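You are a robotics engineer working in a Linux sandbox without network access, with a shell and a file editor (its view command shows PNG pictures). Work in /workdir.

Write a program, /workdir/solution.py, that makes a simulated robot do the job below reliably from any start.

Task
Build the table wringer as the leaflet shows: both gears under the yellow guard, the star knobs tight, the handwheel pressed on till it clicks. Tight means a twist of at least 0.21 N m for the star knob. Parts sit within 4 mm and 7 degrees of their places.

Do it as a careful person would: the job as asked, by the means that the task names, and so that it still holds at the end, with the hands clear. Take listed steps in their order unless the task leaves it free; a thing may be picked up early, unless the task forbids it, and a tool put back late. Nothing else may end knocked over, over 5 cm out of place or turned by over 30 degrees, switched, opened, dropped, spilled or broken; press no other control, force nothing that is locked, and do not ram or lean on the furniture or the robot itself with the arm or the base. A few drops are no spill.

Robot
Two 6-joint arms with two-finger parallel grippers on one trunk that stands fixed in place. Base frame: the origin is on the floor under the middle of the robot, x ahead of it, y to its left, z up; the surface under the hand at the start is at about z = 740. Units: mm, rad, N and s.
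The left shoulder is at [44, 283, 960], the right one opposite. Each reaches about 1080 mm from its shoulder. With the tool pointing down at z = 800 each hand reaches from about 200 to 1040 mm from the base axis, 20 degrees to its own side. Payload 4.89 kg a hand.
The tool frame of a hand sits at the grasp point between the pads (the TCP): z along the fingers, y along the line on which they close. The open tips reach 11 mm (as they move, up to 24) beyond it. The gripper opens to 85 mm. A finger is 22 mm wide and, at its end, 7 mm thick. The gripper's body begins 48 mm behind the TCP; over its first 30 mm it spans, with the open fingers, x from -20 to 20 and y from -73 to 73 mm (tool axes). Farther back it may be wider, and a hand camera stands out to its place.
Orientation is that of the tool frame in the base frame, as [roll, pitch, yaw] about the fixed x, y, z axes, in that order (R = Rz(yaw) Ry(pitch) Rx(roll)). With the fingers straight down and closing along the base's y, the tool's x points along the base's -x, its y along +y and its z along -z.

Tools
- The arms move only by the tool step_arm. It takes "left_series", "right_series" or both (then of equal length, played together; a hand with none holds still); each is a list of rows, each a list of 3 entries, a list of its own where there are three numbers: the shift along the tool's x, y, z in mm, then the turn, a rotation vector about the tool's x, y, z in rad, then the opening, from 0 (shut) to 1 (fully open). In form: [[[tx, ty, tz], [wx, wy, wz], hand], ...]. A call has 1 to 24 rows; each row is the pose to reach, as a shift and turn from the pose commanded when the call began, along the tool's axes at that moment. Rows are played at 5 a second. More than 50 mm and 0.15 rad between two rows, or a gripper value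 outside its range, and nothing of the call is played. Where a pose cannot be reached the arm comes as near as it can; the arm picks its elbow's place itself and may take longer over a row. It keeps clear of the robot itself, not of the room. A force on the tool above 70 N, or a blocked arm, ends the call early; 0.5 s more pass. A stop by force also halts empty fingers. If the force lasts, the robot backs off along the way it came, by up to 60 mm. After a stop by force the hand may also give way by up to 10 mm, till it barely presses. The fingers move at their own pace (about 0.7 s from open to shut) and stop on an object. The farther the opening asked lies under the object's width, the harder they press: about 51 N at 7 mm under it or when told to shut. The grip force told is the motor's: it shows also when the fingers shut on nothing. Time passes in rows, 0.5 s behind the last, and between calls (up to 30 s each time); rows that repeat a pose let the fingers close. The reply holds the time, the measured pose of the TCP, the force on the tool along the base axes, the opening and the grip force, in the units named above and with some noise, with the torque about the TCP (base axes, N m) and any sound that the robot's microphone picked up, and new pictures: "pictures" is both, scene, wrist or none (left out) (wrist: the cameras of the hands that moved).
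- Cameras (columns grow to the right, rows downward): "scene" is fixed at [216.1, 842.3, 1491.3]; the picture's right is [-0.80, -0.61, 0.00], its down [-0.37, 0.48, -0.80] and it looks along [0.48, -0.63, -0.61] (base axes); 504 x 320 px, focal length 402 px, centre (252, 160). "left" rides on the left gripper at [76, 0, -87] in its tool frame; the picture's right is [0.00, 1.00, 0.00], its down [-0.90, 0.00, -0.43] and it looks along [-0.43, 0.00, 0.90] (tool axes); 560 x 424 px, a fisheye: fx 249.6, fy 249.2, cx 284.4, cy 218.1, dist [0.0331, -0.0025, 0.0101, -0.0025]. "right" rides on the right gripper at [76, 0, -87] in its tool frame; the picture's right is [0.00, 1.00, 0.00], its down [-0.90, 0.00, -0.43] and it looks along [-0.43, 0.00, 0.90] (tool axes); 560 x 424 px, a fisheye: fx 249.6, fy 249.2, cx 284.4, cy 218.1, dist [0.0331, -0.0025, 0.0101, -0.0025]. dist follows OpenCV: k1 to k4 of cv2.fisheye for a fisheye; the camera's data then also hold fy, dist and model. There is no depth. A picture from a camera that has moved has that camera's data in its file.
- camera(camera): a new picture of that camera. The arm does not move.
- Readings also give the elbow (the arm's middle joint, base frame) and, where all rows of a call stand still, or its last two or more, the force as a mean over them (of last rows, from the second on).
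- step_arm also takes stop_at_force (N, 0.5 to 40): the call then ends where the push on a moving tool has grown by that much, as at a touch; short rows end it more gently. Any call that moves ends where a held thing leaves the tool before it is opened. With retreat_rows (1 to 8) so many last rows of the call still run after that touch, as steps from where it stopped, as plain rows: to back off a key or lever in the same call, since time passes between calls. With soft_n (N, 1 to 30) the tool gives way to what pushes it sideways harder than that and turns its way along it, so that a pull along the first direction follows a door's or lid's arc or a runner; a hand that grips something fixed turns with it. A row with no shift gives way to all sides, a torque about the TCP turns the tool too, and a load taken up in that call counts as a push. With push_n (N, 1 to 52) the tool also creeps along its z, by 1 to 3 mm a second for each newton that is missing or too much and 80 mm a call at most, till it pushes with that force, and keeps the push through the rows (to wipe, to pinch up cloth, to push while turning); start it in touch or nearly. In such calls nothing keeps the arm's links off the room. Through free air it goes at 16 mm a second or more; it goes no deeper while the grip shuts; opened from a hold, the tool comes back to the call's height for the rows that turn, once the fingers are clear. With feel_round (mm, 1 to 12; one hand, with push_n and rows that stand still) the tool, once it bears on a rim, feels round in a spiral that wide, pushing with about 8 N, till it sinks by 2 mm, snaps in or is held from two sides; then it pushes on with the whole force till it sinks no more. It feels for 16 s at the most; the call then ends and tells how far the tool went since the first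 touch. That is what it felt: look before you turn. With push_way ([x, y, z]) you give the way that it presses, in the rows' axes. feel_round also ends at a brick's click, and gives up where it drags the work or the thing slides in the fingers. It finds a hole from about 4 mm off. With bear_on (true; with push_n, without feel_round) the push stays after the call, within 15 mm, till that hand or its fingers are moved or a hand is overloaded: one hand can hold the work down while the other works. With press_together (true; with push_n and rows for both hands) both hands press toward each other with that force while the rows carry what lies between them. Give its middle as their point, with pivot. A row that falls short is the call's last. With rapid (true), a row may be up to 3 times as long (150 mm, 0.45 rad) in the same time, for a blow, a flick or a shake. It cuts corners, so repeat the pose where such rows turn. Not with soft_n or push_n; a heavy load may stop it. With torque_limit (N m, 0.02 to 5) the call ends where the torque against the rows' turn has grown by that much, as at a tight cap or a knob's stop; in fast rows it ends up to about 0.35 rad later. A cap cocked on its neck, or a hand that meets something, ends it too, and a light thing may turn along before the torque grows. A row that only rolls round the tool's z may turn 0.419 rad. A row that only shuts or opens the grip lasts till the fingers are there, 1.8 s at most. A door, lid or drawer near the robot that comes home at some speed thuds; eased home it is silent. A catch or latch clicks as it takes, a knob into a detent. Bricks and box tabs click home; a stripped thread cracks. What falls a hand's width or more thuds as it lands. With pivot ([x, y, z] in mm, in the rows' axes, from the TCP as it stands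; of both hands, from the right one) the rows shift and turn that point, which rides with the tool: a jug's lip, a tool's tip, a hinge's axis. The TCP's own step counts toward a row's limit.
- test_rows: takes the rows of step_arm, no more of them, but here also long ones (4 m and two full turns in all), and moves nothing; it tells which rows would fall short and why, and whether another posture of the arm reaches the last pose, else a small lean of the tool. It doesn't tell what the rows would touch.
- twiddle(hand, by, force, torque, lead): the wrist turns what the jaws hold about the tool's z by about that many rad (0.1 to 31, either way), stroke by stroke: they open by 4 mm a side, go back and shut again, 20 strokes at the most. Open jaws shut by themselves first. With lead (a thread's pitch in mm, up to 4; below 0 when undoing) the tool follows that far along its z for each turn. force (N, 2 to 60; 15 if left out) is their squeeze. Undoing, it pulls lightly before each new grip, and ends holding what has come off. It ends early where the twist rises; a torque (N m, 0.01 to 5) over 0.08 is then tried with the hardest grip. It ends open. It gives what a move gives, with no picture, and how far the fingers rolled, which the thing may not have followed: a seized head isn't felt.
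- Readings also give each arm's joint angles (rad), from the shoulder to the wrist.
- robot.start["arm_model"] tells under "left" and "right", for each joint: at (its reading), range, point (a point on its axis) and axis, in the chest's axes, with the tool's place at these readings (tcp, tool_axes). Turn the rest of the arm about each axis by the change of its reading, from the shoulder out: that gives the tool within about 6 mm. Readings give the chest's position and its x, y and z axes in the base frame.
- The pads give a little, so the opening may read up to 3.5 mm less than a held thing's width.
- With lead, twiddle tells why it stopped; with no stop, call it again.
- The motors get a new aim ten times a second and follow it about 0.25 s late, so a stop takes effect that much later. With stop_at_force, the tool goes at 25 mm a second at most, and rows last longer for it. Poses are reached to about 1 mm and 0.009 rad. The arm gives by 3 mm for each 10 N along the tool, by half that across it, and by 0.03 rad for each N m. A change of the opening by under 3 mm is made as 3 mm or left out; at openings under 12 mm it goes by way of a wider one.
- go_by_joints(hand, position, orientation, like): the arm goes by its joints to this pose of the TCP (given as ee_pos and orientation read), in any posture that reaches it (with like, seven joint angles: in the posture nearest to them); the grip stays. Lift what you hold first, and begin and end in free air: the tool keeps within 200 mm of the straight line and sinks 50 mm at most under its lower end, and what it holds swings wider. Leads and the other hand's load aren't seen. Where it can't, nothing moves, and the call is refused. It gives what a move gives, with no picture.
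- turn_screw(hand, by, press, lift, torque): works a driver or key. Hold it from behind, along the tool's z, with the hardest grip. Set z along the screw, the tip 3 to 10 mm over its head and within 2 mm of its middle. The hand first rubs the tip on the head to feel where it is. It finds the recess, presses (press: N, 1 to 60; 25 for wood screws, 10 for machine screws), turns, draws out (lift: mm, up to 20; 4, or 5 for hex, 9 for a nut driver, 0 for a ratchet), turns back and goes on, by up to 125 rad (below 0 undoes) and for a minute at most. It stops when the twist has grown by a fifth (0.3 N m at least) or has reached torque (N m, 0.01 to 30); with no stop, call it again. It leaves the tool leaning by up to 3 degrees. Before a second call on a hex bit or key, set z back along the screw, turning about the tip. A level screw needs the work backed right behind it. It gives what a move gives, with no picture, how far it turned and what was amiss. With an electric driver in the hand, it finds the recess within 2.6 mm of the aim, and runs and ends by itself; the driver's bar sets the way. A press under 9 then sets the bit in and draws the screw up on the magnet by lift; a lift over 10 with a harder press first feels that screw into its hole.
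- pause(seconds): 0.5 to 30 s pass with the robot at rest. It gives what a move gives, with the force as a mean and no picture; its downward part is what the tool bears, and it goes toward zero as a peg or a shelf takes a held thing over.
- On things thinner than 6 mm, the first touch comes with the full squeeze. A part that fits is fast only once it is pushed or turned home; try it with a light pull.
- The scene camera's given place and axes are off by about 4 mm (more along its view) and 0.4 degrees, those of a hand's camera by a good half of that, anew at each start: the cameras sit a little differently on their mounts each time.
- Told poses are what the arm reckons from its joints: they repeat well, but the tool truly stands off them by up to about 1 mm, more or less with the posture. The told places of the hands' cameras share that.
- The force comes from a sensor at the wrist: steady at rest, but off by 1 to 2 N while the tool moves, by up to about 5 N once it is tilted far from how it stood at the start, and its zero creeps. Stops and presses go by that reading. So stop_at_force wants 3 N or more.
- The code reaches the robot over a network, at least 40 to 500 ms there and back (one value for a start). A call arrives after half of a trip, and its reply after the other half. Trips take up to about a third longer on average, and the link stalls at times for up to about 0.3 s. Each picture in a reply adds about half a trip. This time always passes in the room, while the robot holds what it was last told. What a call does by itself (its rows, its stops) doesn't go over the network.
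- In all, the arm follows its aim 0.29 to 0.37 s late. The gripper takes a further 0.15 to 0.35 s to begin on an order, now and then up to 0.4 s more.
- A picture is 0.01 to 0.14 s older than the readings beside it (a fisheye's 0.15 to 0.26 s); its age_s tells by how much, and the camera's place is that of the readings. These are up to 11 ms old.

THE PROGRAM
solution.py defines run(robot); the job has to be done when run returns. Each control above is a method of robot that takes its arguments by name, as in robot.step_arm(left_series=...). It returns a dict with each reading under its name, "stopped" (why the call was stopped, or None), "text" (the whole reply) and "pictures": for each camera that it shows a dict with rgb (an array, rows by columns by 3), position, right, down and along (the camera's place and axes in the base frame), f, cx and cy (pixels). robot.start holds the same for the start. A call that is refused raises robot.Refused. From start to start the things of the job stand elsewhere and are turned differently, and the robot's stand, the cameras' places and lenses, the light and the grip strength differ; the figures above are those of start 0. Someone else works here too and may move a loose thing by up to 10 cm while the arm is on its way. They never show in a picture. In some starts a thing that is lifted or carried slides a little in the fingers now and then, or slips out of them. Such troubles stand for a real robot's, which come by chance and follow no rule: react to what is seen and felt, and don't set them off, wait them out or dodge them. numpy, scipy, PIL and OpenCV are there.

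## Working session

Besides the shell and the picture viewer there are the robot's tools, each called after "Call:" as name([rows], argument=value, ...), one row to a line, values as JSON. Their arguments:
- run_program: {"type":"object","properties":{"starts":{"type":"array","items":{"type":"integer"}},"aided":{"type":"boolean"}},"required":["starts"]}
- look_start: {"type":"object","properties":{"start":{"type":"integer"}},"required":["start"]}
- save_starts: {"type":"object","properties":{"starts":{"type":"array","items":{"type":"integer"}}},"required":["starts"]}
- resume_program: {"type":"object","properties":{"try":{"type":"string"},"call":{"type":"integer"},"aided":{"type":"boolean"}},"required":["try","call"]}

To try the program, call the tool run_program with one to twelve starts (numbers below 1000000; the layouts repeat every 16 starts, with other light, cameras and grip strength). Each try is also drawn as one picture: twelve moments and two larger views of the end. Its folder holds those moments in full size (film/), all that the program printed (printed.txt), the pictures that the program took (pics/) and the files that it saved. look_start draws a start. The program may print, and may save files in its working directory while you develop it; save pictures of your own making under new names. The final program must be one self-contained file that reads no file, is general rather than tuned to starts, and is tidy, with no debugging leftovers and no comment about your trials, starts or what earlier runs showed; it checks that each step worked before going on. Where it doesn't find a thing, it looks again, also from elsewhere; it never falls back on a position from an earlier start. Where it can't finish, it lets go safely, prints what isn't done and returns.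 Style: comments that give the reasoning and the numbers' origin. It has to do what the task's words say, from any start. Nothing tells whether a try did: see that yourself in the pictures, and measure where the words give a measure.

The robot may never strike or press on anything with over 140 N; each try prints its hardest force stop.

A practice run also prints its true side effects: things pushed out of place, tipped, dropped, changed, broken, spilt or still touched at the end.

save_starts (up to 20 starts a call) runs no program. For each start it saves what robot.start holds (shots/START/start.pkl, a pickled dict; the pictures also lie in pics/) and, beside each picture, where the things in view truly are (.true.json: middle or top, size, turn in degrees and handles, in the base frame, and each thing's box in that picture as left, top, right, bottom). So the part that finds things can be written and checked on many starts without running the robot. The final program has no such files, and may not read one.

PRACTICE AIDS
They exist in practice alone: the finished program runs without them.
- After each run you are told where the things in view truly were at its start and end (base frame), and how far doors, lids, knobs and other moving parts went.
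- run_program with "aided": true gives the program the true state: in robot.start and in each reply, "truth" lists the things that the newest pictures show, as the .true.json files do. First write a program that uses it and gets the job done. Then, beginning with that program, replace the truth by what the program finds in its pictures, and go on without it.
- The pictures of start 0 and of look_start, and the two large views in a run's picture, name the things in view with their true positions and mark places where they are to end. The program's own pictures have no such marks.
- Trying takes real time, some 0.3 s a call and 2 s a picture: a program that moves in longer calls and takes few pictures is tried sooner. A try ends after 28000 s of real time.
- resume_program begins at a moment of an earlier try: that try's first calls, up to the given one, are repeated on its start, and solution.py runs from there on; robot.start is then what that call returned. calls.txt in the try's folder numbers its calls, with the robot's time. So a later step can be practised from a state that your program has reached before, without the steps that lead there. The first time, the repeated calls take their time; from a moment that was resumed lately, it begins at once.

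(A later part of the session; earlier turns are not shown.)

View /workdir/runs/072_start158/film.png

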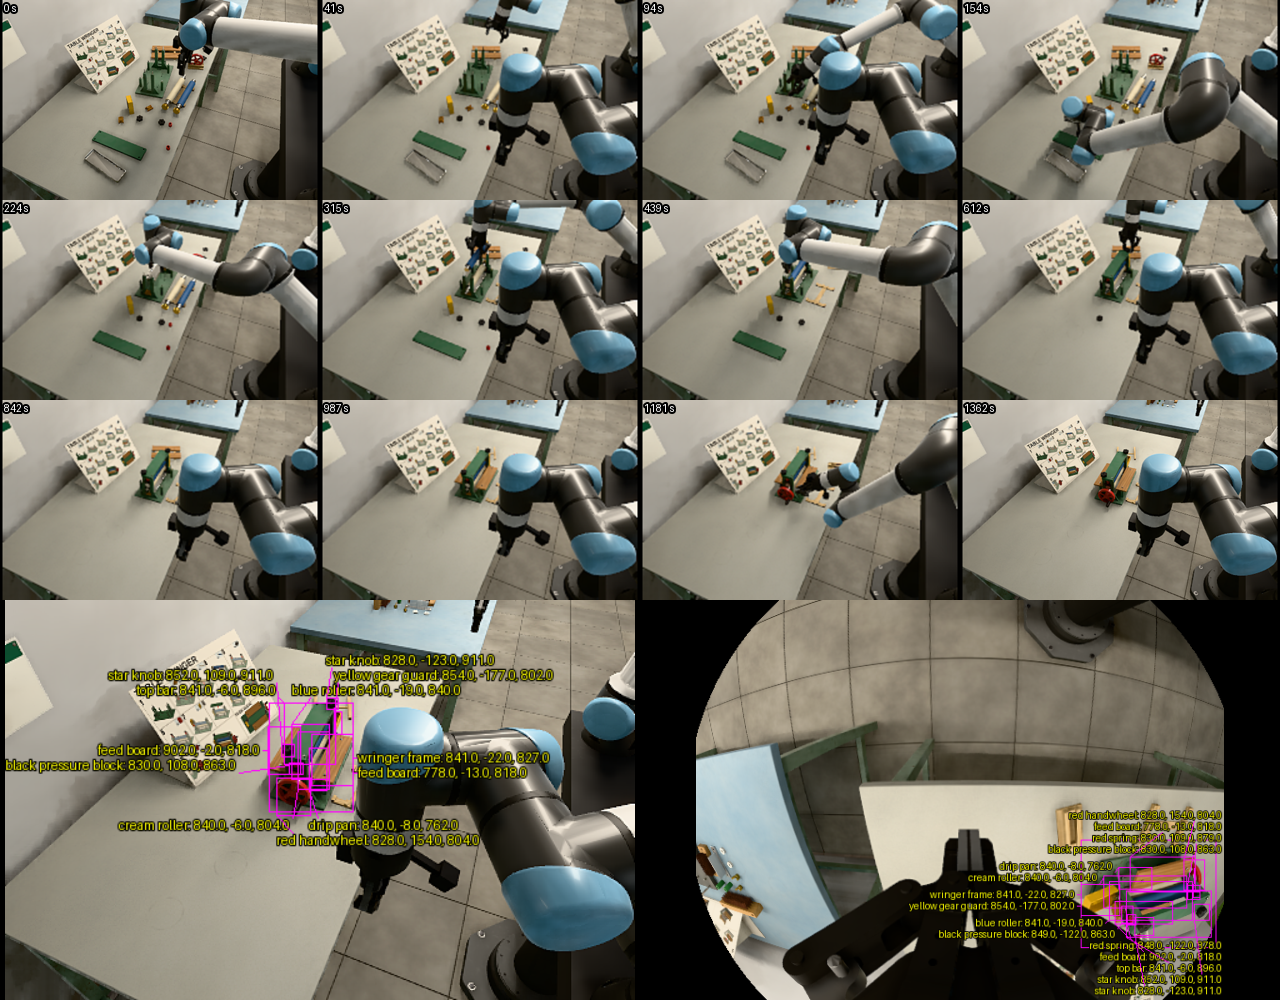

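```bash
cd /workdir/dev; wc -l src/*.py; cat src/85_build.py
```

```text
   110 src/10_base.py
   227 src/20_shapes.py
    43 src/30_hand.py
   229 src/40_view.py
   158 src/50_arm.py
   227 src/60_parts.py
   310 src/65_search.py
   334 src/70_room.py
   274 src/75_bench.py
   164 src/80_handling.py
   643 src/85_build.py
  2719 total


# ---------------------------------------------------------------- the job

# A part that is lowered into the frame: its seat there, from how high over that it comes, from
# how far in front it comes to that height, and how far it may slide down its slot by itself.
Step = collections.namedtuple("Step", "kind seat rise door drops", defaults=(0, (0,)))
STEPS = ([Step(BRONZE, shift(s * POST_X, 0, SILL), 148, drops=(0, 3, 20, 35, 50, 66)) for s in BOTH]
         + [Step(PAN, shift(0, 0, BASE_TOP), 90, 120),  # in over the legs, between the posts
            Step(CREAM, shift(0, 0, 65), 135), Step(BLUE, shift(0, 0, 101), 100)]
         + [Step(BLACK, shift(s * POST_X, 0, 109), 75, drops=(0, 3, 5)) for s in BOTH]
         + [Step(SPRING, shift(s * POST_X, 0, 129), 55) for s in BOTH]
         + [Step(GUARD, shift(-141, 0, 38), 105),
            Step(BAR, shift(0, 0, POST_TOP), 40, 70)])  # from in front, since it hides the studs
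KNOB_STEPS = [Step(KNOB, shift(s * POST_X, -s * STUD_Y, 162), 30) for s in BOTH]
PAN_PLAY = 13.0  # from an end of the seated pan to the post
WHEEL_SEAT = shift(149.5, 0, 65)  # against its catch; the click takes it 1.5 mm farther
WHEEL_SEATS = np.array([WHEEL_SEAT @ turn(angle * DEG * X) for angle in range(0, 360, 10)])

STROKE = 120 * DEG  # of the hand round a stud
PITCH, THREAD = 1.0, 5.5  # the knob goes down 1 mm a turn, and so far in all
TWIST = 0.36  # N m; 0.21 is asked for, and the wrist's reading is good to about 0.05
OVER_KNOBS, OVER_PINS = 205.0, 110.0  # heights at which the far and the near board are carried


def pinches(end, far):
    """Poses, in a board's frame, of a hand whose shut fingertips press on one end; and prices.

    A hand that grips a board has no room beside the rollers.  Leaning outward, these pass the
    posts.  They reach farther leaning back toward the robot, and farther still swung round
    toward it, but then only the near corner of the tips touches.
    """
    poses, prices = [], []
    turns = [(0, 0), (7, 0), (12, 0), (17, 0)] + [(0, 10), (7, 10), (0, 20), (7, 20)] * far
    for out, (back, swing) in itertools.product(np.array([62, 56, 50, 42, 35]) * DEG, np.array(turns) * DEG):
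        along = np.array([-end * np.sin(out), 0, -np.cos(out)])
        pose = shift(-along * tip_reach(0) - 7 * np.array([-end * np.cos(out), 0, np.sin(out)]))
        pose[:3, :3] = np.c_[-Y, np.cross(along, -Y), along]
        lean = about(-11 * Y * (swing > 0), turn(-end * swing * Z) @ turn(back * X))
        poses.append(shift(end * 96.5, 8 if far else -8, 4.5) @ lean @ pose)
        prices.append(abs(out - 50 * DEG) + 2 * back + swing + 0.5 * (swing > 0))
    return np.array(poses), np.array(prices)


def poke(point, end):
    """Poses of a hand whose shut fingertips press along the frame's x on a point at one end."""
    tip = shift(-10, 0, -tip_reach(0))  # leaning, it is their upper edge that touches
    return np.array([shift(point) @ turn((1 - end) * np.pi / 2 * Z) @ turn(roll * DEG * X)
                     @ turn((180 + 58) * DEG * Y) @ tip for roll in (0, -20, 20, -40, 40)])


def square(frame):
    """A frame's pose, or that turned half round: with +x to the robot's right and +y away from it."""
    return frame if frame[1, 0] < 0 else frame @ turn(np.pi * Z)


class Builder(Hands):
    """The steps of the leaflet."""

    # ---- the frame

    def awkwardness(self, frames):
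        """For poses of the frame, how hard the steps at the edge of the arms' reach would be."""
        bare, total = Thing(FRAME.shape, np.eye(4)), 0
        needs = [(step.kind, step.seat @ step.kind.copies, step.rise)
                 for step in STEPS + KNOB_STEPS if step.kind in (PAN, BLUE, GUARD, BAR, KNOB)]
        for kind, seats, rise in needs + [(WHEEL, WHEEL_SEATS, 0)]:
            lying, least = np.vstack([part.pose @ kind.copies for part in self.loose(kind)]), 9
            for grip, arm in itertools.product(kind.holds, self.arms):
                tools = seats @ grip.pose
                tools = tools[bare.gaps(carry_balls(tools, hand_balls(round(grip.opening)))).min(1) > 1]
                if grip.fits and len(tools):
                    taking = min(3, effort(arm, lying[None] @ grip.pose).min())  # 3 for a stopover
                    leaving = effort(arm, frames[None, :, None] @ shift(rise * Z) @ tools).min(1)
                    least = np.minimum(least, grip.cost + taking + leaving)
            total = total + least
        seat = inv(self.frame.pose) @ square(self.frame.pose) @ shift(0, LEG_Y, LEG_TOP)
        way = seat @ way_through((OVER_KNOBS - LEG_TOP) * Z)
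        built = [bare] + [Thing(step.kind.shape, step.seat) for step in STEPS + KNOB_STEPS]
        for arm in self.arms:  # the far board, with 10 mm to spare
            holds, prices = pinches(arm.sense, True)
            prices += [nearness(np.array([thing.gaps(carry_balls(way @ hold, hand_balls(0))) for thing in built]))
                       for hold in holds]
            tools = frames[None, :, None] @ way[-1] @ shift(10 * Y) @ holds
            total += (effort(arm, tools) + prices).min(1, initial=9)
        return total

    def station(self, stuck):
        """Where the frame is best built up, and the loose parts, none of the stuck, in the way of that."""
        now = self.frame.pose
        straight = yaw_of(now) - yaw_of(square(now)) - np.pi / 2
        poses = np.array([now] + [on_table(x, y, yaw) for x in np.arange(760, 960, 10)
                                  for y in np.arange(-150, 200, 25) for yaw in (straight, yaw_of(now))])
        costs = self.awkwardness(poses) + norm(poses[:, :3, 3] - now[:3, 3]) / 300
        costs[1:] += 1  # for the trouble of moving it at all
        others, best = self.besides(self.frame), (np.inf, now, [])
        gaps_now = np.array([self.frame.gaps(thing.balls).min() for thing in others])
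        movable = np.array([thing in self.loose() and not thing.kind.rest and thing not in stuck for thing in others])
        rollers, grip = self.loose(CREAM) + self.loose(BLUE), CREAM.holds[0]
        at_rollers = carry_balls(np.array([roller.pose @ grip.pose for roller in rollers]),
                                 hand_balls(round(grip.opening)))  # room for the hand that takes them
        for i in np.argsort(costs):
            if costs[i] >= best[0]:
                break
            swept = [Thing(FRAME.shape, pose) for pose in between(now, poses[i], 30)]
            gaps = np.array([min(frame.gaps(thing.balls).min() for frame in swept) for thing in others])
            met = gaps < np.minimum(gaps_now - 1, np.where(movable, 15, 5))
            cost = costs[i] + met.sum() + min(3, nearness(swept[-1].gaps(at_rollers)))
            if np.all(movable[met]) and cost < best[0]:
                best = cost, poses[i] if i else now, list(itertools.compress(others, met))
        return best[1:]

    def post_grip(self, arm, frames):
        """The tool's best pose, in the frame, for holding the post on an arm's side while it moves."""
        upright, options = inv(self.frame.pose) @ square(self.frame.pose), []
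        # By the near cheek of the post's slot; leaning so far, the palm stays in front of it.
        for grip in grips(X, (arm.sense * POST_X, -15, 110), POST_WIDTH, 0, (40, 50, 60)):
            tool = upright @ grip.pose
            tools = np.vstack([frames @ tool, frames[[0, -1]] @ tool @ shift(-60 * Z)])
            if effort(arm, tools) < np.inf:
                gaps = self.gaps(arm, arm.joints(tools), POST_WIDTH + 20, [self.frame], alone=True)
                options.append((grip.cost + effort(arm, tools) + nearness(gaps), tool))
        cost, tool = min(options, key=lambda option: option[0], default=(np.inf, None))
        if cost == np.inf:
            raise Trouble("the hands cannot get at the frame's posts")
        return tool

    def make_way(self):
        """Chooses a place for the frame and moves the parts that lie in its way there."""
        stuck = []
        goal, in_the_way = self.station(stuck)
        while in_the_way:
            part = max(in_the_way, key=lambda part: norm(part.shape.size))  # room is scarce
            swept = [Thing(FRAME.shape, pose) for pose in between(self.frame.pose, goal, 30)]
            move = self.move_aside(part, swept)
            if move:
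                self.shuffle(move)
                in_the_way.remove(part)
            else:
                stuck.append(part)
                goal, in_the_way = self.station(stuck)
        return goal

    def drag_frame(self, goal):
        """Slides the bare frame by its two posts."""
        frames = np.vstack([[self.frame.pose], between(self.frame.pose, goal, 30)])
        holds, wide = [self.post_grip(arm, frames) for arm in self.arms], POST_WIDTH + 20
        for arm in self.arms:
            if norm(arm.pose[:3, 3] - self.frame.middle) > 250:
                self.park(arm)
        for arm, hold in zip(self.arms, holds):
            arm.asked = wide
            self.travel(arm, self.frame.pose @ hold @ shift(-60 * Z))
        self.sight_frame([arm.look() for arm in self.arms])
        start = on_table(*self.frame.pose[:2, 3], yaw_of(self.frame.pose))
        try:
            if not self.both([between(arm.pose, start @ hold, count=4) for arm, hold in zip(self.arms, holds)],
                             wide, stop_at_force=12):
                raise Trouble("the fingers met something at the frame's posts")
            self.both([[arm.pose] for arm in self.arms], 0)
            if not all(arm.holds() for arm in self.arms):
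                raise Trouble("the fingers missed the frame's posts")
            lead = shift(4 * unit(goal[:3, 3] - start[:3, 3]))  # arms and pads give that much
            self.both([between(start, lead @ goal, 10, 0.03) @ hold for hold in holds], 0)
            reached = np.mean([arm.pose @ inv(hold) for arm, hold in zip(self.arms, holds)], 0)
            self.place_frame(on_table(*reached[:2, 3], yaw_of(reached)))
        finally:
            self.both([[arm.pose] for arm in self.arms], wide)
            self.both([between(arm.pose, arm.pose @ shift(-60 * Z), count=3) for arm in self.arms], wide)
        self.sight_frame([arm.look() for arm in self.arms])

    def bring_frame(self):
        """Brings the frame to where all its seats are within reach."""
        goal = self.make_way()
        for leeway in 6, 6, 15:
            if norm(self.frame.pose[:2, 3] - goal[:2, 3]) < leeway:
                return
            self.drag_frame(goal)
        raise Trouble("the frame does not slide along")

    # ---- parts that go in from above

    def bring_over(self, arm, place, offset):
        """Carries a part to an offset from its place in the frame, and measures both there."""
        self.travel(arm, shift(offset) @ self.frame.pose @ place @ inv(arm.in_hand))
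        view = arm.look()
        self.sight_load(arm, view)
        self.sight_frame([view])

    def thread_roller(self, arm, tool):
        """Gets a roller's collars between the posts; gives the tool's pose at the seat, corrected.

        They have less play than the arm has error.  One that lands on a post would tip the roller
        in the fingers, at 0.8 N m; so it goes by steps, and the torque tells which end bears.
        """
        along, across = self.frame.pose[:3, :2].T
        rise = TABLE + POST_TOP - (tool @ arm.in_hand)[2, 3]

        def bearing():
            for deeper in 0, 2:  # 5 and 7 mm past the first touch
                arm.line(shift((rise - deeper) * Z) @ tool, 5)
                torque = (arm.moment - zero) @ across
                if abs(torque) > 0.3:  # twice the reading's scatter
                    return np.sign(torque)
            return 0

        arm.line(shift((rise + 9) * Z) @ tool)
        zero = arm.moment
        for _ in range(8):
            end = bearing()
            if not end:
                break
            tool = shift(0.7 * end * along) @ tool
            arm.line(shift((rise + 9) * Z) @ tool)
        return tool

    def slide_in(self, arm, place, offset, slack):
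        """Moves a part from an offset straight to its place; says whether it got within the slack."""
        goal, way = self.frame.pose @ place, -offset / norm(offset)
        tool = goal @ inv(arm.in_hand)

        def to_go():
            return (goal[:3, 3] - arm.load.pose[:3, 3]) @ way

        arm.line(shift(offset) @ tool)
        arm.line(shift(offset + 6 * way) @ tool)  # after a short move the tool stands truest
        if arm.load.kind in (CREAM, BLUE):
            tool = self.thread_roller(arm, tool)
        arm.line(shift(1.5 * way) @ tool, 10, stop_at_force=10)
        for _ in range(4):  # it bears on a rim or rubs: feel for the way in, then go on straight
            before = to_go()
            if before < slack:
                break
            arm.push(way, 10, 2, feel_round=4)
            if to_go() > before - 1.5:
                break
            if to_go() > slack:
                arm.line(shift((to_go() + 1.5) * way) @ arm.pose, 10, stop_at_force=10)
        if to_go() < slack and norm(np.cross(goal[:3, 3] - arm.load.pose[:3, 3], way)) < 5:
            return True
        arm.line(shift(-way * (norm(offset) - to_go())) @ arm.pose, 10)
        return False

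    def gauge_pan(self, arm, place):
        """The pan's ends mirror too much to be seen well, so a touch on a post tells where they are."""
        over, along = self.frame.pose @ place, self.frame.pose[:3, 0]
        tool = over @ inv(arm.in_hand)
        arm.line(tool)
        arm.line(shift(5 * along) @ tool)
        if arm.line(shift(21 * along) @ tool, 0.8, stop_at_force=3):
            arm.line(tool)
            raise Trouble("the drip pan did not meet the post")
        error = PAN_PLAY - (arm.pose - tool)[:3, 3] @ along
        arm.in_hand = inv(tool) @ shift(error * along) @ over

    def enter(self, arm, place, offset, door=0 * Z, slack=2.5):
        """Brings a held part to its place in the frame, measuring anew whenever it does not go in."""
        for _ in range(3):
            self.bring_over(arm, place, offset + door)
            if arm.load.kind is PAN:
                self.gauge_pan(arm, shift(offset) @ place)
            if self.slide_in(arm, place, offset, slack):
                return
            self.check_swing(arm, arm.look())
            arm.line(shift(door) @ arm.pose)
        raise Trouble(f"the {arm.load.kind.name} does not go in")

    def settle(self, arm, step):
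        """Small last moves for parts that may catch on an edge and stay 2 or 3 mm high and askew."""
        along, across = self.frame.pose[:3, :2].T
        outward, angles = step.seat[0, 3] / POST_X * along, np.linspace(0, 2 * np.pi, 17)[:, None]
< truncated lines 285-351 >
...tar knob")
            arm, tool = move.arm, shift(3 * Z) @ move.goal @ move.tool
            arm.asked = move.grip.opening
            self.travel(arm, arm.behind(tool))
            arm.line(tool, stop_at_force=10)
        else:
            move = self.fetch(KNOB, seat @ KNOB.copies, 0, way)
            arm, knob = move.arm, move.part
            place = inv(self.frame.pose) @ move.goal
            self.enter(arm, shift(THREAD * Z) @ place, (step.rise - THREAD) * Z)
            arm.push(-Z, 6)  # so that the thread takes
            arm.load, knob.seat, knob.hints = None, place, []
        try:
            self.tighten(arm, knob.pose[:3, 3])
        finally:
            self.let_go(arm)
            self.place_frame(self.frame.pose)

    def tighten(self, arm, axis):
        """Screws a knob down by strokes round its stud; unlike the wrist's roll, they allow a leaning hand."""
        first = aim = arm.pose
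        turned, running = 0.0, []

        def tool(angle):
            sunk = min(THREAD, turned * PITCH / (2 * np.pi))
            return shift(-sunk * Z) @ about(axis, turn(-angle * Z)) @ first

        def torque():
            return arm.moment[2] + np.cross((arm.pose[:3, 3] - axis) / 1000, arm.force)[2]

        def stroke(opening, angles):
            """Gripping, the hand is held off its aim; so the rows count from that, unless it was stopped."""
            nonlocal aim
            arm.asked, poses = opening, [tool(angle) for angle in angles]
            aim = poses[-1] if arm.play(poses, origin=aim, rapid=True) else arm.pose

        def swing_back():
            angle = yaw_of(first @ inv(aim))
            stroke(KNOB_WIDTH + 10, np.linspace(angle, 0, 7))

        for _ in range(32):  # 18 strokes bring it down
            stroke(KNOB_WIDTH - 2, [*np.linspace(0, STROKE, 7), STROKE])  # so light a grip slips before harm is done
            turned += STROKE
            running.append(torque())
            swing_back()
            if running[-1] > np.median(running) + 0.13 or len(running) > 21:
                stroke(KNOB_WIDTH + 10, [0] * 3)
                zero = torque()
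                stroke(0, [0])
                for angle in np.arange(1, 17) * 0.025:
                    stroke(0, [angle] * 3)
                    if torque() - zero >= TWIST:
                        return
                swing_back()
        raise Trouble("the star knob does not get tight")

    # ---- the feed boards

    def pinch_for(self, arm, spots, seat, far):
        """For poses of a board, the best way for an arm to pinch it there and at its seat, and the cost."""
        def cost(pose, hold, height):
            tools = np.vstack([way_through(height * Z), way_through(20 * (arm.sense * pose[:3, 0] + Z))]) @ pose @ hold
            if effort(arm, tools) == np.inf:
                return np.inf
            return effort(arm, tools) + nearness(self.gaps(arm, arm.joints(tools), 0, self.loose(BOARD), alone=True))

        holds, prices = pinches(arm.sense, far)
        prices += [cost(seat, hold, (OVER_KNOBS if far else OVER_PINS) - LEG_TOP) for hold in holds]
        costs = np.array([[price + cost(spot, hold, 60) if price < np.inf else price
                           for hold, price in zip(holds, prices)] for spot in spots])
        return holds[costs.argmin(1)], costs.min(1)

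    def lay_on_rest(self, seat, far):
        """Brings a board to the rollers' rest, now empty, where both hands get at its ends."""
        rest = square(self.rest.pose)
        for board in self.loose(BOARD):  # an earlier try may have left one there
            x, y, z = carry(inv(rest), board.pose[:3, 3])
            if (abs(x) < 30 and abs(y) < 45 and abs(z - RIB_TOP) < 3 and board.pose[2, 2] > 0.998
                    and all(self.pinch_for(arm, [square(board.pose)], seat, far)[1] < np.inf for arm in self.arms)):
                return board
        # A board lies firmly on two neighbouring ribs of each rail; these pairs are 32.5 mm apart.
        spots = np.array([rest @ shift(0, (a + b) / 2, RIB_TOP) @ turn(np.arctan2(b - a, 138) * Z) @ shift(along * X)
                          for a, b in itertools.product((-32.5, 0, 32.5), repeat=2) for along in (-22, 0, 22)])
        prices = (norm(spots[:, :3, 3] - rest[:3, 3]) / 100
                  + sum(self.pinch_for(arm, spots, seat, far)[1] for arm in self.arms))
        move = self.fetch(BOARD, (spots[:, None] @ BOARD.copies).reshape(-1, 4, 4), np.repeat(prices, 2), UP)
        self.set_down(move.arm, move.goal)
        return move.part

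    def fit_board(self, far):
        seat = square(self.frame.pose) @ shift(0, LEG_Y if far else -LEG_Y, LEG_TOP)
        if self.fell_into_place(BOARD, inv(self.frame.pose) @ seat @ BOARD.copies):
            return
        board = self.lay_on_rest(seat, far)
        board.pose = square(board.pose)
        board.hints = [board.pose, seat]
        holds = [self.pinch_for(arm, [board.pose], seat, far)[0][0] for arm in self.arms]
        seat, height = inv(self.frame.pose) @ seat, OVER_KNOBS if far else OVER_PINS
        for arm, hold in sorted(zip(self.arms, holds), key=lambda pair: pair[0].pose[2, 3]):
            arm.asked = 0
            self.travel(arm, board.pose @ shift(arm.sense * 20, 0, 20) @ hold)
        board.pose, found = fit(board.shape, board.pose, [arm.look() for arm in self.arms],
                                [3, 3, 1, 0.002, 0.002, 0.03], (8, 6, 4, 3, 2, 1.5), self.besides(board))
        if found < LIKELY:
            raise Trouble("the feed board is not where it was put")
        pair = Pair(self, board, holds)
        try:
            pair.close()
            pair.carry(self.frame.pose @ seat @ shift(0, 2 if far else -2, 32), height)
            pair.thread(seat)
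        except Trouble:
            pair.put_back(height)
            raise
        finally:
            pair.open()
        self.check_seat(board, seat, [arm.look() for arm in self.arms])
        for arm in self.arms:
            self.park(arm)

    # ---- the handwheel

    def hang_wheel(self):
        """Slides the wheel onto its shaft; turned by 50 degrees or so, the hand clears the post."""
        out = self.frame.pose[:3, 0]
        if self.fell_into_place(WHEEL, WHEEL_SEATS):
            return
        move = self.fetch(WHEEL, self.frame.pose @ WHEEL_SEATS, 0, way_through(45 * out))
        place = inv(self.frame.pose) @ move.goal
        move.part.hints.append(move.goal)
        for arm in self.arms:
            arm.clicks = 0
        self.enter(move.arm, place, 28 * out, 17 * out, slack=4)
        self.let_go(move.arm)
        self.check_seat(move.part, place, [move.arm.look()])

    def touch(self, arm, point, end):
        """Brings an arm's shut fingertips, along the frame's x, against a point at one end of it."""
        out = end * self.frame.pose[:3, 0]
        tools = shift(12 * out) @ self.frame.pose @ poke(point, end)
        _, tool = self.access(arm, None, Grip(np.eye(4)), tools, 0, way_through(30 * out))
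        if tool is None:
            raise Trouble("the hands cannot get at both ends of the frame")
        arm.asked = 0
        self.travel(arm, shift(30 * out) @ tool)
        arm.line(tool)
        if arm.line(shift(-18 * out) @ tool, 4, stop_at_force=5):
            arm.line(shift(30 * out) @ tool)
            raise Trouble("the fingertips did not meet the wringer")

    def press_wheel(self):
        """One hand backs the frame, which would slide at about 40 N; the other presses on the hub."""
        out = self.frame.pose[:3, 0]
        backing, pressing = self.arms if out[1] < 0 else self.arms[::-1]
        if any(arm.clicks for arm in self.arms):
            return
        self.park(backing)
        self.touch(pressing, carry(WHEEL_SEAT, 6.7 * X), 1)
        try:
            self.touch(backing, (-157.5, 0, 32), -1)
            for force in (16, 23, 30, 37, 44, 51):
                pressing.push(-out, force)
                if pressing.clicks:
                    return
            raise Trouble("the handwheel does not click")
        finally:
            for arm, end in (pressing, 1), (backing, -1):
                arm.line(shift(40 * end * out) @ arm.pose)

    # ---- all of it

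    def attempt(self, job):
        """Does one step.  After a mishap it frees the hands, looks over the table and tries again."""
        self.tried.clear()
        for number in range(14):  # a fallen part may need several grips, and can slip from each
            try:
                if number:
                    self.free_hands()
                    if self.area:
                        self.recheck()
                job()
                return True
            except Exception as trouble:  # a refused call too; whatever it was, the hands are freed next
                print("Trouble:", trouble)
        return False

    def jobs(self):
        return ([("finding the parts", self.survey), ("placing the frame", self.bring_frame)]
                + [(step.kind.name, functools.partial(self.insert, step)) for step in STEPS]
                + [(step.kind.name, functools.partial(self.fit_knob, step)) for step in KNOB_STEPS]
                + [("far feed board", functools.partial(self.fit_board, True)),
                   ("near feed board", functools.partial(self.fit_board, False)),
                   ("handwheel", self.hang_wheel), ("pressing the handwheel on", self.press_wheel)])


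class Pair:
    """Both hands, with a board between their shut fingertips."""

    def __init__(self, bench, board, holds):
        self.bench, self.arms, self.board = bench, bench.arms, board
        self.start, self.holds = board.pose, holds
        self.in_hands = [inv(hold) for hold in holds]
        self.holes = [arm.sense * LEG_X * X for arm in self.arms]

    def points(self):
        """Where the board's two holes are, each by the reckoning of the arm next to it."""
        return np.array([carry(arm.pose @ in_hand, hole)
                         for arm, in_hand, hole in zip(self.arms, self.in_hands, self.holes)])

    def pressing(self):
        left, right = self.points()
        return norm(right - left) > 2 * LEG_X - 10 and all(
            arm.sense * arm.force @ unit(right - left) > 3 for arm in self.arms)

    def press(self, ways):
        self.bench.both(ways, 0, press_together=True, push_n=18)

    def close(self):
        self.bench.both([between(arm.pose, self.start @ shift(arm.sense * 6 * X) @ hold, count=3)
                         for arm, hold in zip(self.arms, self.holds)], 0)
        for _ in range(2):  # a call closes the hands by some 7 mm each
            self.press([[arm.pose] * 2 for arm in self.arms])
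        if not self.pressing():
            raise Trouble("the hands did not meet the feed board")
        excess = norm(np.subtract(*self.points())) - 2 * LEG_X  # by so much the fingertips' model is off
        self.in_hands = [in_hand @ shift(-arm.sense * excess / 2 * X) for arm, in_hand in zip(self.arms, self.in_hands)]

    def move(self, targets, step=12.0):
        """Takes the two holes to two points, with the hands moving as one body."""
        now = self.points()
        start = shift(now.mean(0))
        end = shift(targets.mean(0)) @ turn(np.cross(unit(now[1] - now[0]), unit(targets[1] - targets[0])))
        lengthwise = abs((targets - now).mean(0) @ unit(now[1] - now[0]))  # slowly, or the squeeze falters
        count = max(len(between(start, end, step, 0.04)), round(lengthwise / 3.5))
        if count > 19:  # too long for one call
            self.move((now + targets) / 2, step)
            self.move(targets, step)
            return
        way = np.array([start @ untwist(twist(inv(start) @ end) * share)  # eased, or one hand runs ahead
                        for share in np.sin(np.arange(1, count + 1) / count * np.pi / 2) ** 2])
        self.press([np.vstack([way, [end]]) @ inv(start) @ arm.pose for arm in self.arms])
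        self.board.pose = self.arms[0].pose @ self.in_hands[0]
        if not self.pressing():
            raise Trouble("the feed board fell from between the hands")

    def carry(self, goal, height):
        """Up to a height over the table, across, and down to a pose."""
        targets = carry(goal, np.array(self.holes))
        for points in self.points(), targets:
            self.move(np.c_[points[:, :2], [TABLE + height] * 2])
            self.sight()
        self.move(targets)

    def sight(self):
        """Measures, for each hand, how the board lies before it; gives the pictures."""
        views, others = [arm.look() for arm in self.arms], self.bench.besides(self.board)
        for i, (arm, view) in enumerate(zip(self.arms, views)):
            guess = arm.pose @ self.in_hands[i]
            pose, found = fit(self.board.shape, guess, [view], [1.5, 1.5, 1.5, 0.05, 0.02, 0.02],
                              (6, 4, 3, 2, 1.5), others, axes=guess @ shift(arm.sense * 90, 0, 4))
            if found >= PRESENT:
                self.in_hands[i], self.board.pose = inv(arm.pose) @ pose, pose
        return views

    def thread(self, seat):
        """Lowers the board over the pins of its two legs.  An end that lands on its pin is aimed anew."""
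        # A hole has 1 mm of play.  Crosswise comes first, since the cameras look that way and tell it worst.
        nudges = 1.4 * np.array([0 * X, Y, -Y, 2 * Y, -2 * Y, X, -X])
        misses = np.zeros(2, int)
        while misses.max() < len(nudges):
            aims, pins = nudges[misses], []
            aims[:, 0] = nudges[misses.max(), 0]  # lengthwise the ends can only go together
            for view, hole, aim in zip(self.sight(), self.holes, aims):
                self.bench.sight_frame([view])
                pins.append(carry(self.bench.frame.pose @ seat, hole + aim))
            pins = np.array(pins)
            self.move(pins + 16 * Z)
            self.move(pins + 14 * Z)  # the pins stand 11 mm high
            before = [arm.force[2] for arm in self.arms]
            self.move(pins + 7 * Z, 3)
            landed = [arm.force[2] - zero >= 4 for arm, zero in zip(self.arms, before)]
            if not any(landed):
                self.move(pins - Z, 3)
                return
            misses += landed
            self.move(pins + 32 * Z)
        raise Trouble("the feed board does not go over its pins")

    def put_back(self, height):
        if self.pressing():
            self.carry(self.start, height)
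        self.board.pose = self.start

    def open(self):
        left, right = self.points()
        self.bench.both([between(arm.pose, shift(18 * (arm.sense * unit(right - left) + Z)) @ arm.pose, count=3)
                         for arm in self.arms], 0)


def run(robot):
    builder = Builder(robot)
    jobs = builder.jobs()
    while jobs and builder.attempt(jobs[0][1]):
        print("Done:", jobs.pop(0)[0])
    builder.attempt(builder.free_hands)
    if jobs:
        print("Not done:", ", ".join(name for name, _ in jobs))
```

```bash
cd /workdir/dev; cat src/80_handling.py
```

```text
# ---------------------------------------------------------------- taking and leaving parts

class Hands(Bench):
    """Takes parts up and puts them down."""

    def take(self, move):
        """Grips a part and lifts it."""
        arm, part = move.arm, move.part
        part.hints = [part.pose]  # till it is safely put down again
        self.park(self.other(arm))
        self.grasp(move, [arm], [3, 3, 0.3, 0.001, 0.001, 0.05])
        part.taken_from = part.pose
        if not arm.line(shift(self.lift(part) * Z) @ arm.pose):
            raise Trouble(f"the {part.kind.name} did not come up with the hand")

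    def hand_over(self, move):
        """Passes a part from hand to hand, which can also turn it over."""
        self.take(move)
        self.travel(move.arm, move.goal @ inv(move.arm.in_hand))
        self.grasp(move.onward, self.arms, [2, 2, 2, 0.03, 0.03, 0.03])
        self.let_go(move.arm)
        self.park(move.arm)

    def grasp(self, move, looking, doubt):
        """Grips a part after a last look at it."""
        arm, part, grip = move.arm, move.part, move.grip
        self.tried[arm, grip] += 0.5
        arm.asked = min(FULL_OPENING, grip.opening)
        self.travel(arm, arm.behind(part.pose @ move.tool))
        pose, found = fit(part.shape, part.pose, [arm.look() for arm in looking], doubt,
                          (8, 6, 4, 3, 2, 1.5), self.besides(part))
        if found < PRESENT or norm(pose[:3, 3] - part.pose[:3, 3]) > 8:
            raise Trouble(f"the {part.kind.name} is not where it was")
        part.pose, tool = pose, pose @ move.tool
        arm.line(tool @ shift(-25 * Z))
        arm.line(tool, stop_at_force=10)
        if norm(arm.pose[:3, 3] - tool[:3, 3]) > 4:
            arm.line(arm.behind(tool))
            raise Trouble(f"the fingers met something at the {part.kind.name}")
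        arm.grip(grip.width - 8)  # that far under the width they press with their whole force
        if not arm.holds() or abs(arm.opening - grip.width) > 5:
            arm.grip(grip.opening)
            arm.line(arm.behind(tool))
            raise Trouble(f"the fingers missed the {part.kind.name}")
        # The pads centre and align the part; only the tool's error along them stays.
        error = twist(inv(tool) @ arm.pose) * [1, 0, 1, 0, 1, 0]
        arm.load = part
        arm.in_hand = inv(grip.pose @ untwist(error)) @ part.kind.swing(grip) @ grip.pose @ inv(move.tool)

    def let_go(self, arm):
        arm.load = None
        arm.grip(arm.opening + PLAY + 1)
        arm.line(arm.behind(arm.pose))

    def set_down(self, arm, goal):
        """Puts what an arm holds on the table or on a stand."""
        part = arm.load
        self.travel(arm, shift(LIFT * Z) @ goal @ inv(arm.in_hand))
        self.sight_load(arm, arm.look())
        self.lower(arm, goal)
        if abs(part.pose[2, 3] - goal[2, 3]) > 6:
            arm.line(shift(LIFT * Z) @ arm.pose)
            raise Trouble(f"the {part.kind.name} met something as it was put down")
        self.let_go(arm)
        part.pose, part.hints = shift(*(part.pose - goal)[:2, 3], 0) @ goal, []

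    def shuffle(self, move):
        """Moves a part on the table.  One that was turned over may have toppled, so it is looked at."""
        turned_over = move.part.pose[2, :3] @ move.goal[2, :3] < 0.98
        self.take(move)
        self.set_down(move.arm, move.goal)
        if turned_over or any(move.grip.skew[:2]):
            move.part.hints = [move.part.pose]
            self.seek(move.part, [])

    def push(self, move):
        """Pushes a part along with shut fingertips, and looks where it has ended up."""
        arm, part, tool = move.arm, move.part, move.part.pose @ move.tool
        way = (move.goal - part.pose)[:3, 3]
        part.hints = [move.goal, part.pose]
        self.park(self.other(arm))
        arm.asked = 0
        self.travel(arm, arm.behind(tool))
        if arm.line(tool, stop_at_force=10):
            arm.line(shift(way + 6 * unit(way)) @ tool, stop_at_force=15)
            arm.line(shift(-6 * unit(way)) @ arm.pose)
        arm.line(arm.behind(arm.pose))
        part.pose = move.goal
        self.seek(part, [])

    def lower(self, arm, goal):
        tool = goal @ inv(arm.in_hand)
        if arm.line(shift(12 * Z) @ tool, stop_at_force=10):
            arm.line(shift(-4 * Z) @ tool, 5, stop_at_force=5)

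    def preparations(self, parts, goals, prices, way):
        """Moves (or None) after which some grip may take a part to a goal; the most direct first."""
        kind, stands = parts[0].kind, parts[0].kind.stands
        if stands:
            moves = [self.stopover(part, stands[0], goals, prices, way, kind.fitting) for part in parts]
            yield min(filter(None, moves), key=lambda move: move.cost, default=None)
        for part in parts:
            if part.shape.size.max() > 80:  # large enough for two hands
                yield self.meeting(part, goals, prices, way)
            if stands and part.pose[2, :3] @ stands[0][2, :3] < 0.95:  # a grip turns it by a quarter at most
                spots, spot_prices = self.free_spots(part, stands[0])
                for lie in stands[1:]:
                    yield self.stopover(part, lie, spots[::7], spot_prices[::7], UP, kind.holds)
        for part in parts:
            for thing in sorted(self.loose(), key=lambda thing: thing.gaps(part.balls).min()):
                if thing.gaps(part.balls).min() < 40 and not thing.kind.rest:  # the part itself comes first
                    yield self.move_aside(thing, [other.widened(60) for other in self.besides(thing)
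                                                  if other.gaps(thing.balls).min() < 40])
            if not kind.long:
                yield self.move_aside(part, [self.frame.widened(60)], rough=True)
            yield self.push_out(part)

    def fetch(self, kind, goals, prices, way):
        """Takes a loose part in a grip that suits one of the goals, by way of the table if need be."""
        parts = [part for part in self.loose(kind) if not part.hints] or self.loose(kind)
        for _ in range(5):
            move = self.choose(parts, goals, prices, way, kind.fitting)
            if move:
                self.take(move)
                return move
            move = next(filter(None, self.preparations(parts, goals, prices, way)), None)
            if not move:
                break
            if move.onward:
                self.hand_over(move)
                return move.onward
            (self.shuffle if move.grip else self.push)(move)
        for part in parts:  # perhaps it does not lie as it seemed to
            part.hints = [part.pose]
        raise Trouble(f"no grip brings a {kind.name} to its place")

    def put_away(self, arm):
        """Sets down a held part: where it was taken from or laid out, else where there is room."""
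        part = arm.load
        spots, prices = self.free_spots(part, part.kind.lies[0])
        _, goal = self.access(arm, part, Grip(inv(arm.in_hand), arm.opening),
                              np.vstack([[part.taken_from, part.laid_out], spots]), np.r_[0, 1, 2 + prices], UP)
        over = None if goal is None else shift(LIFT * Z) @ goal @ inv(arm.in_hand)
        if over is not None and self.route(arm, over) is not None:
            self.travel(arm, over)
            self.lower(arm, goal)
        else:  # down onto whatever is under it
            arm.line(shift((TABLE - 4 - part.shape.underside(part.pose)) * Z) @ arm.pose, 10, stop_at_force=5)

    def free_hands(self):
        """Puts away whatever is still held, and gets both arms out of the way."""
        for arm in sorted(self.arms, key=lambda arm: arm.load is None):
            part = arm.load
            if part and arm.holds():
                self.put_away(arm)
                part.hints.insert(0, part.pose)
            elif part:  # it fell from about here
                part.hints.insert(0, shift((TABLE - part.shape.underside(part.pose)) * Z) @ part.pose)
            if part:
                self.let_go(arm)
                part.pose = part.hints[0]
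            self.park(arm)
```

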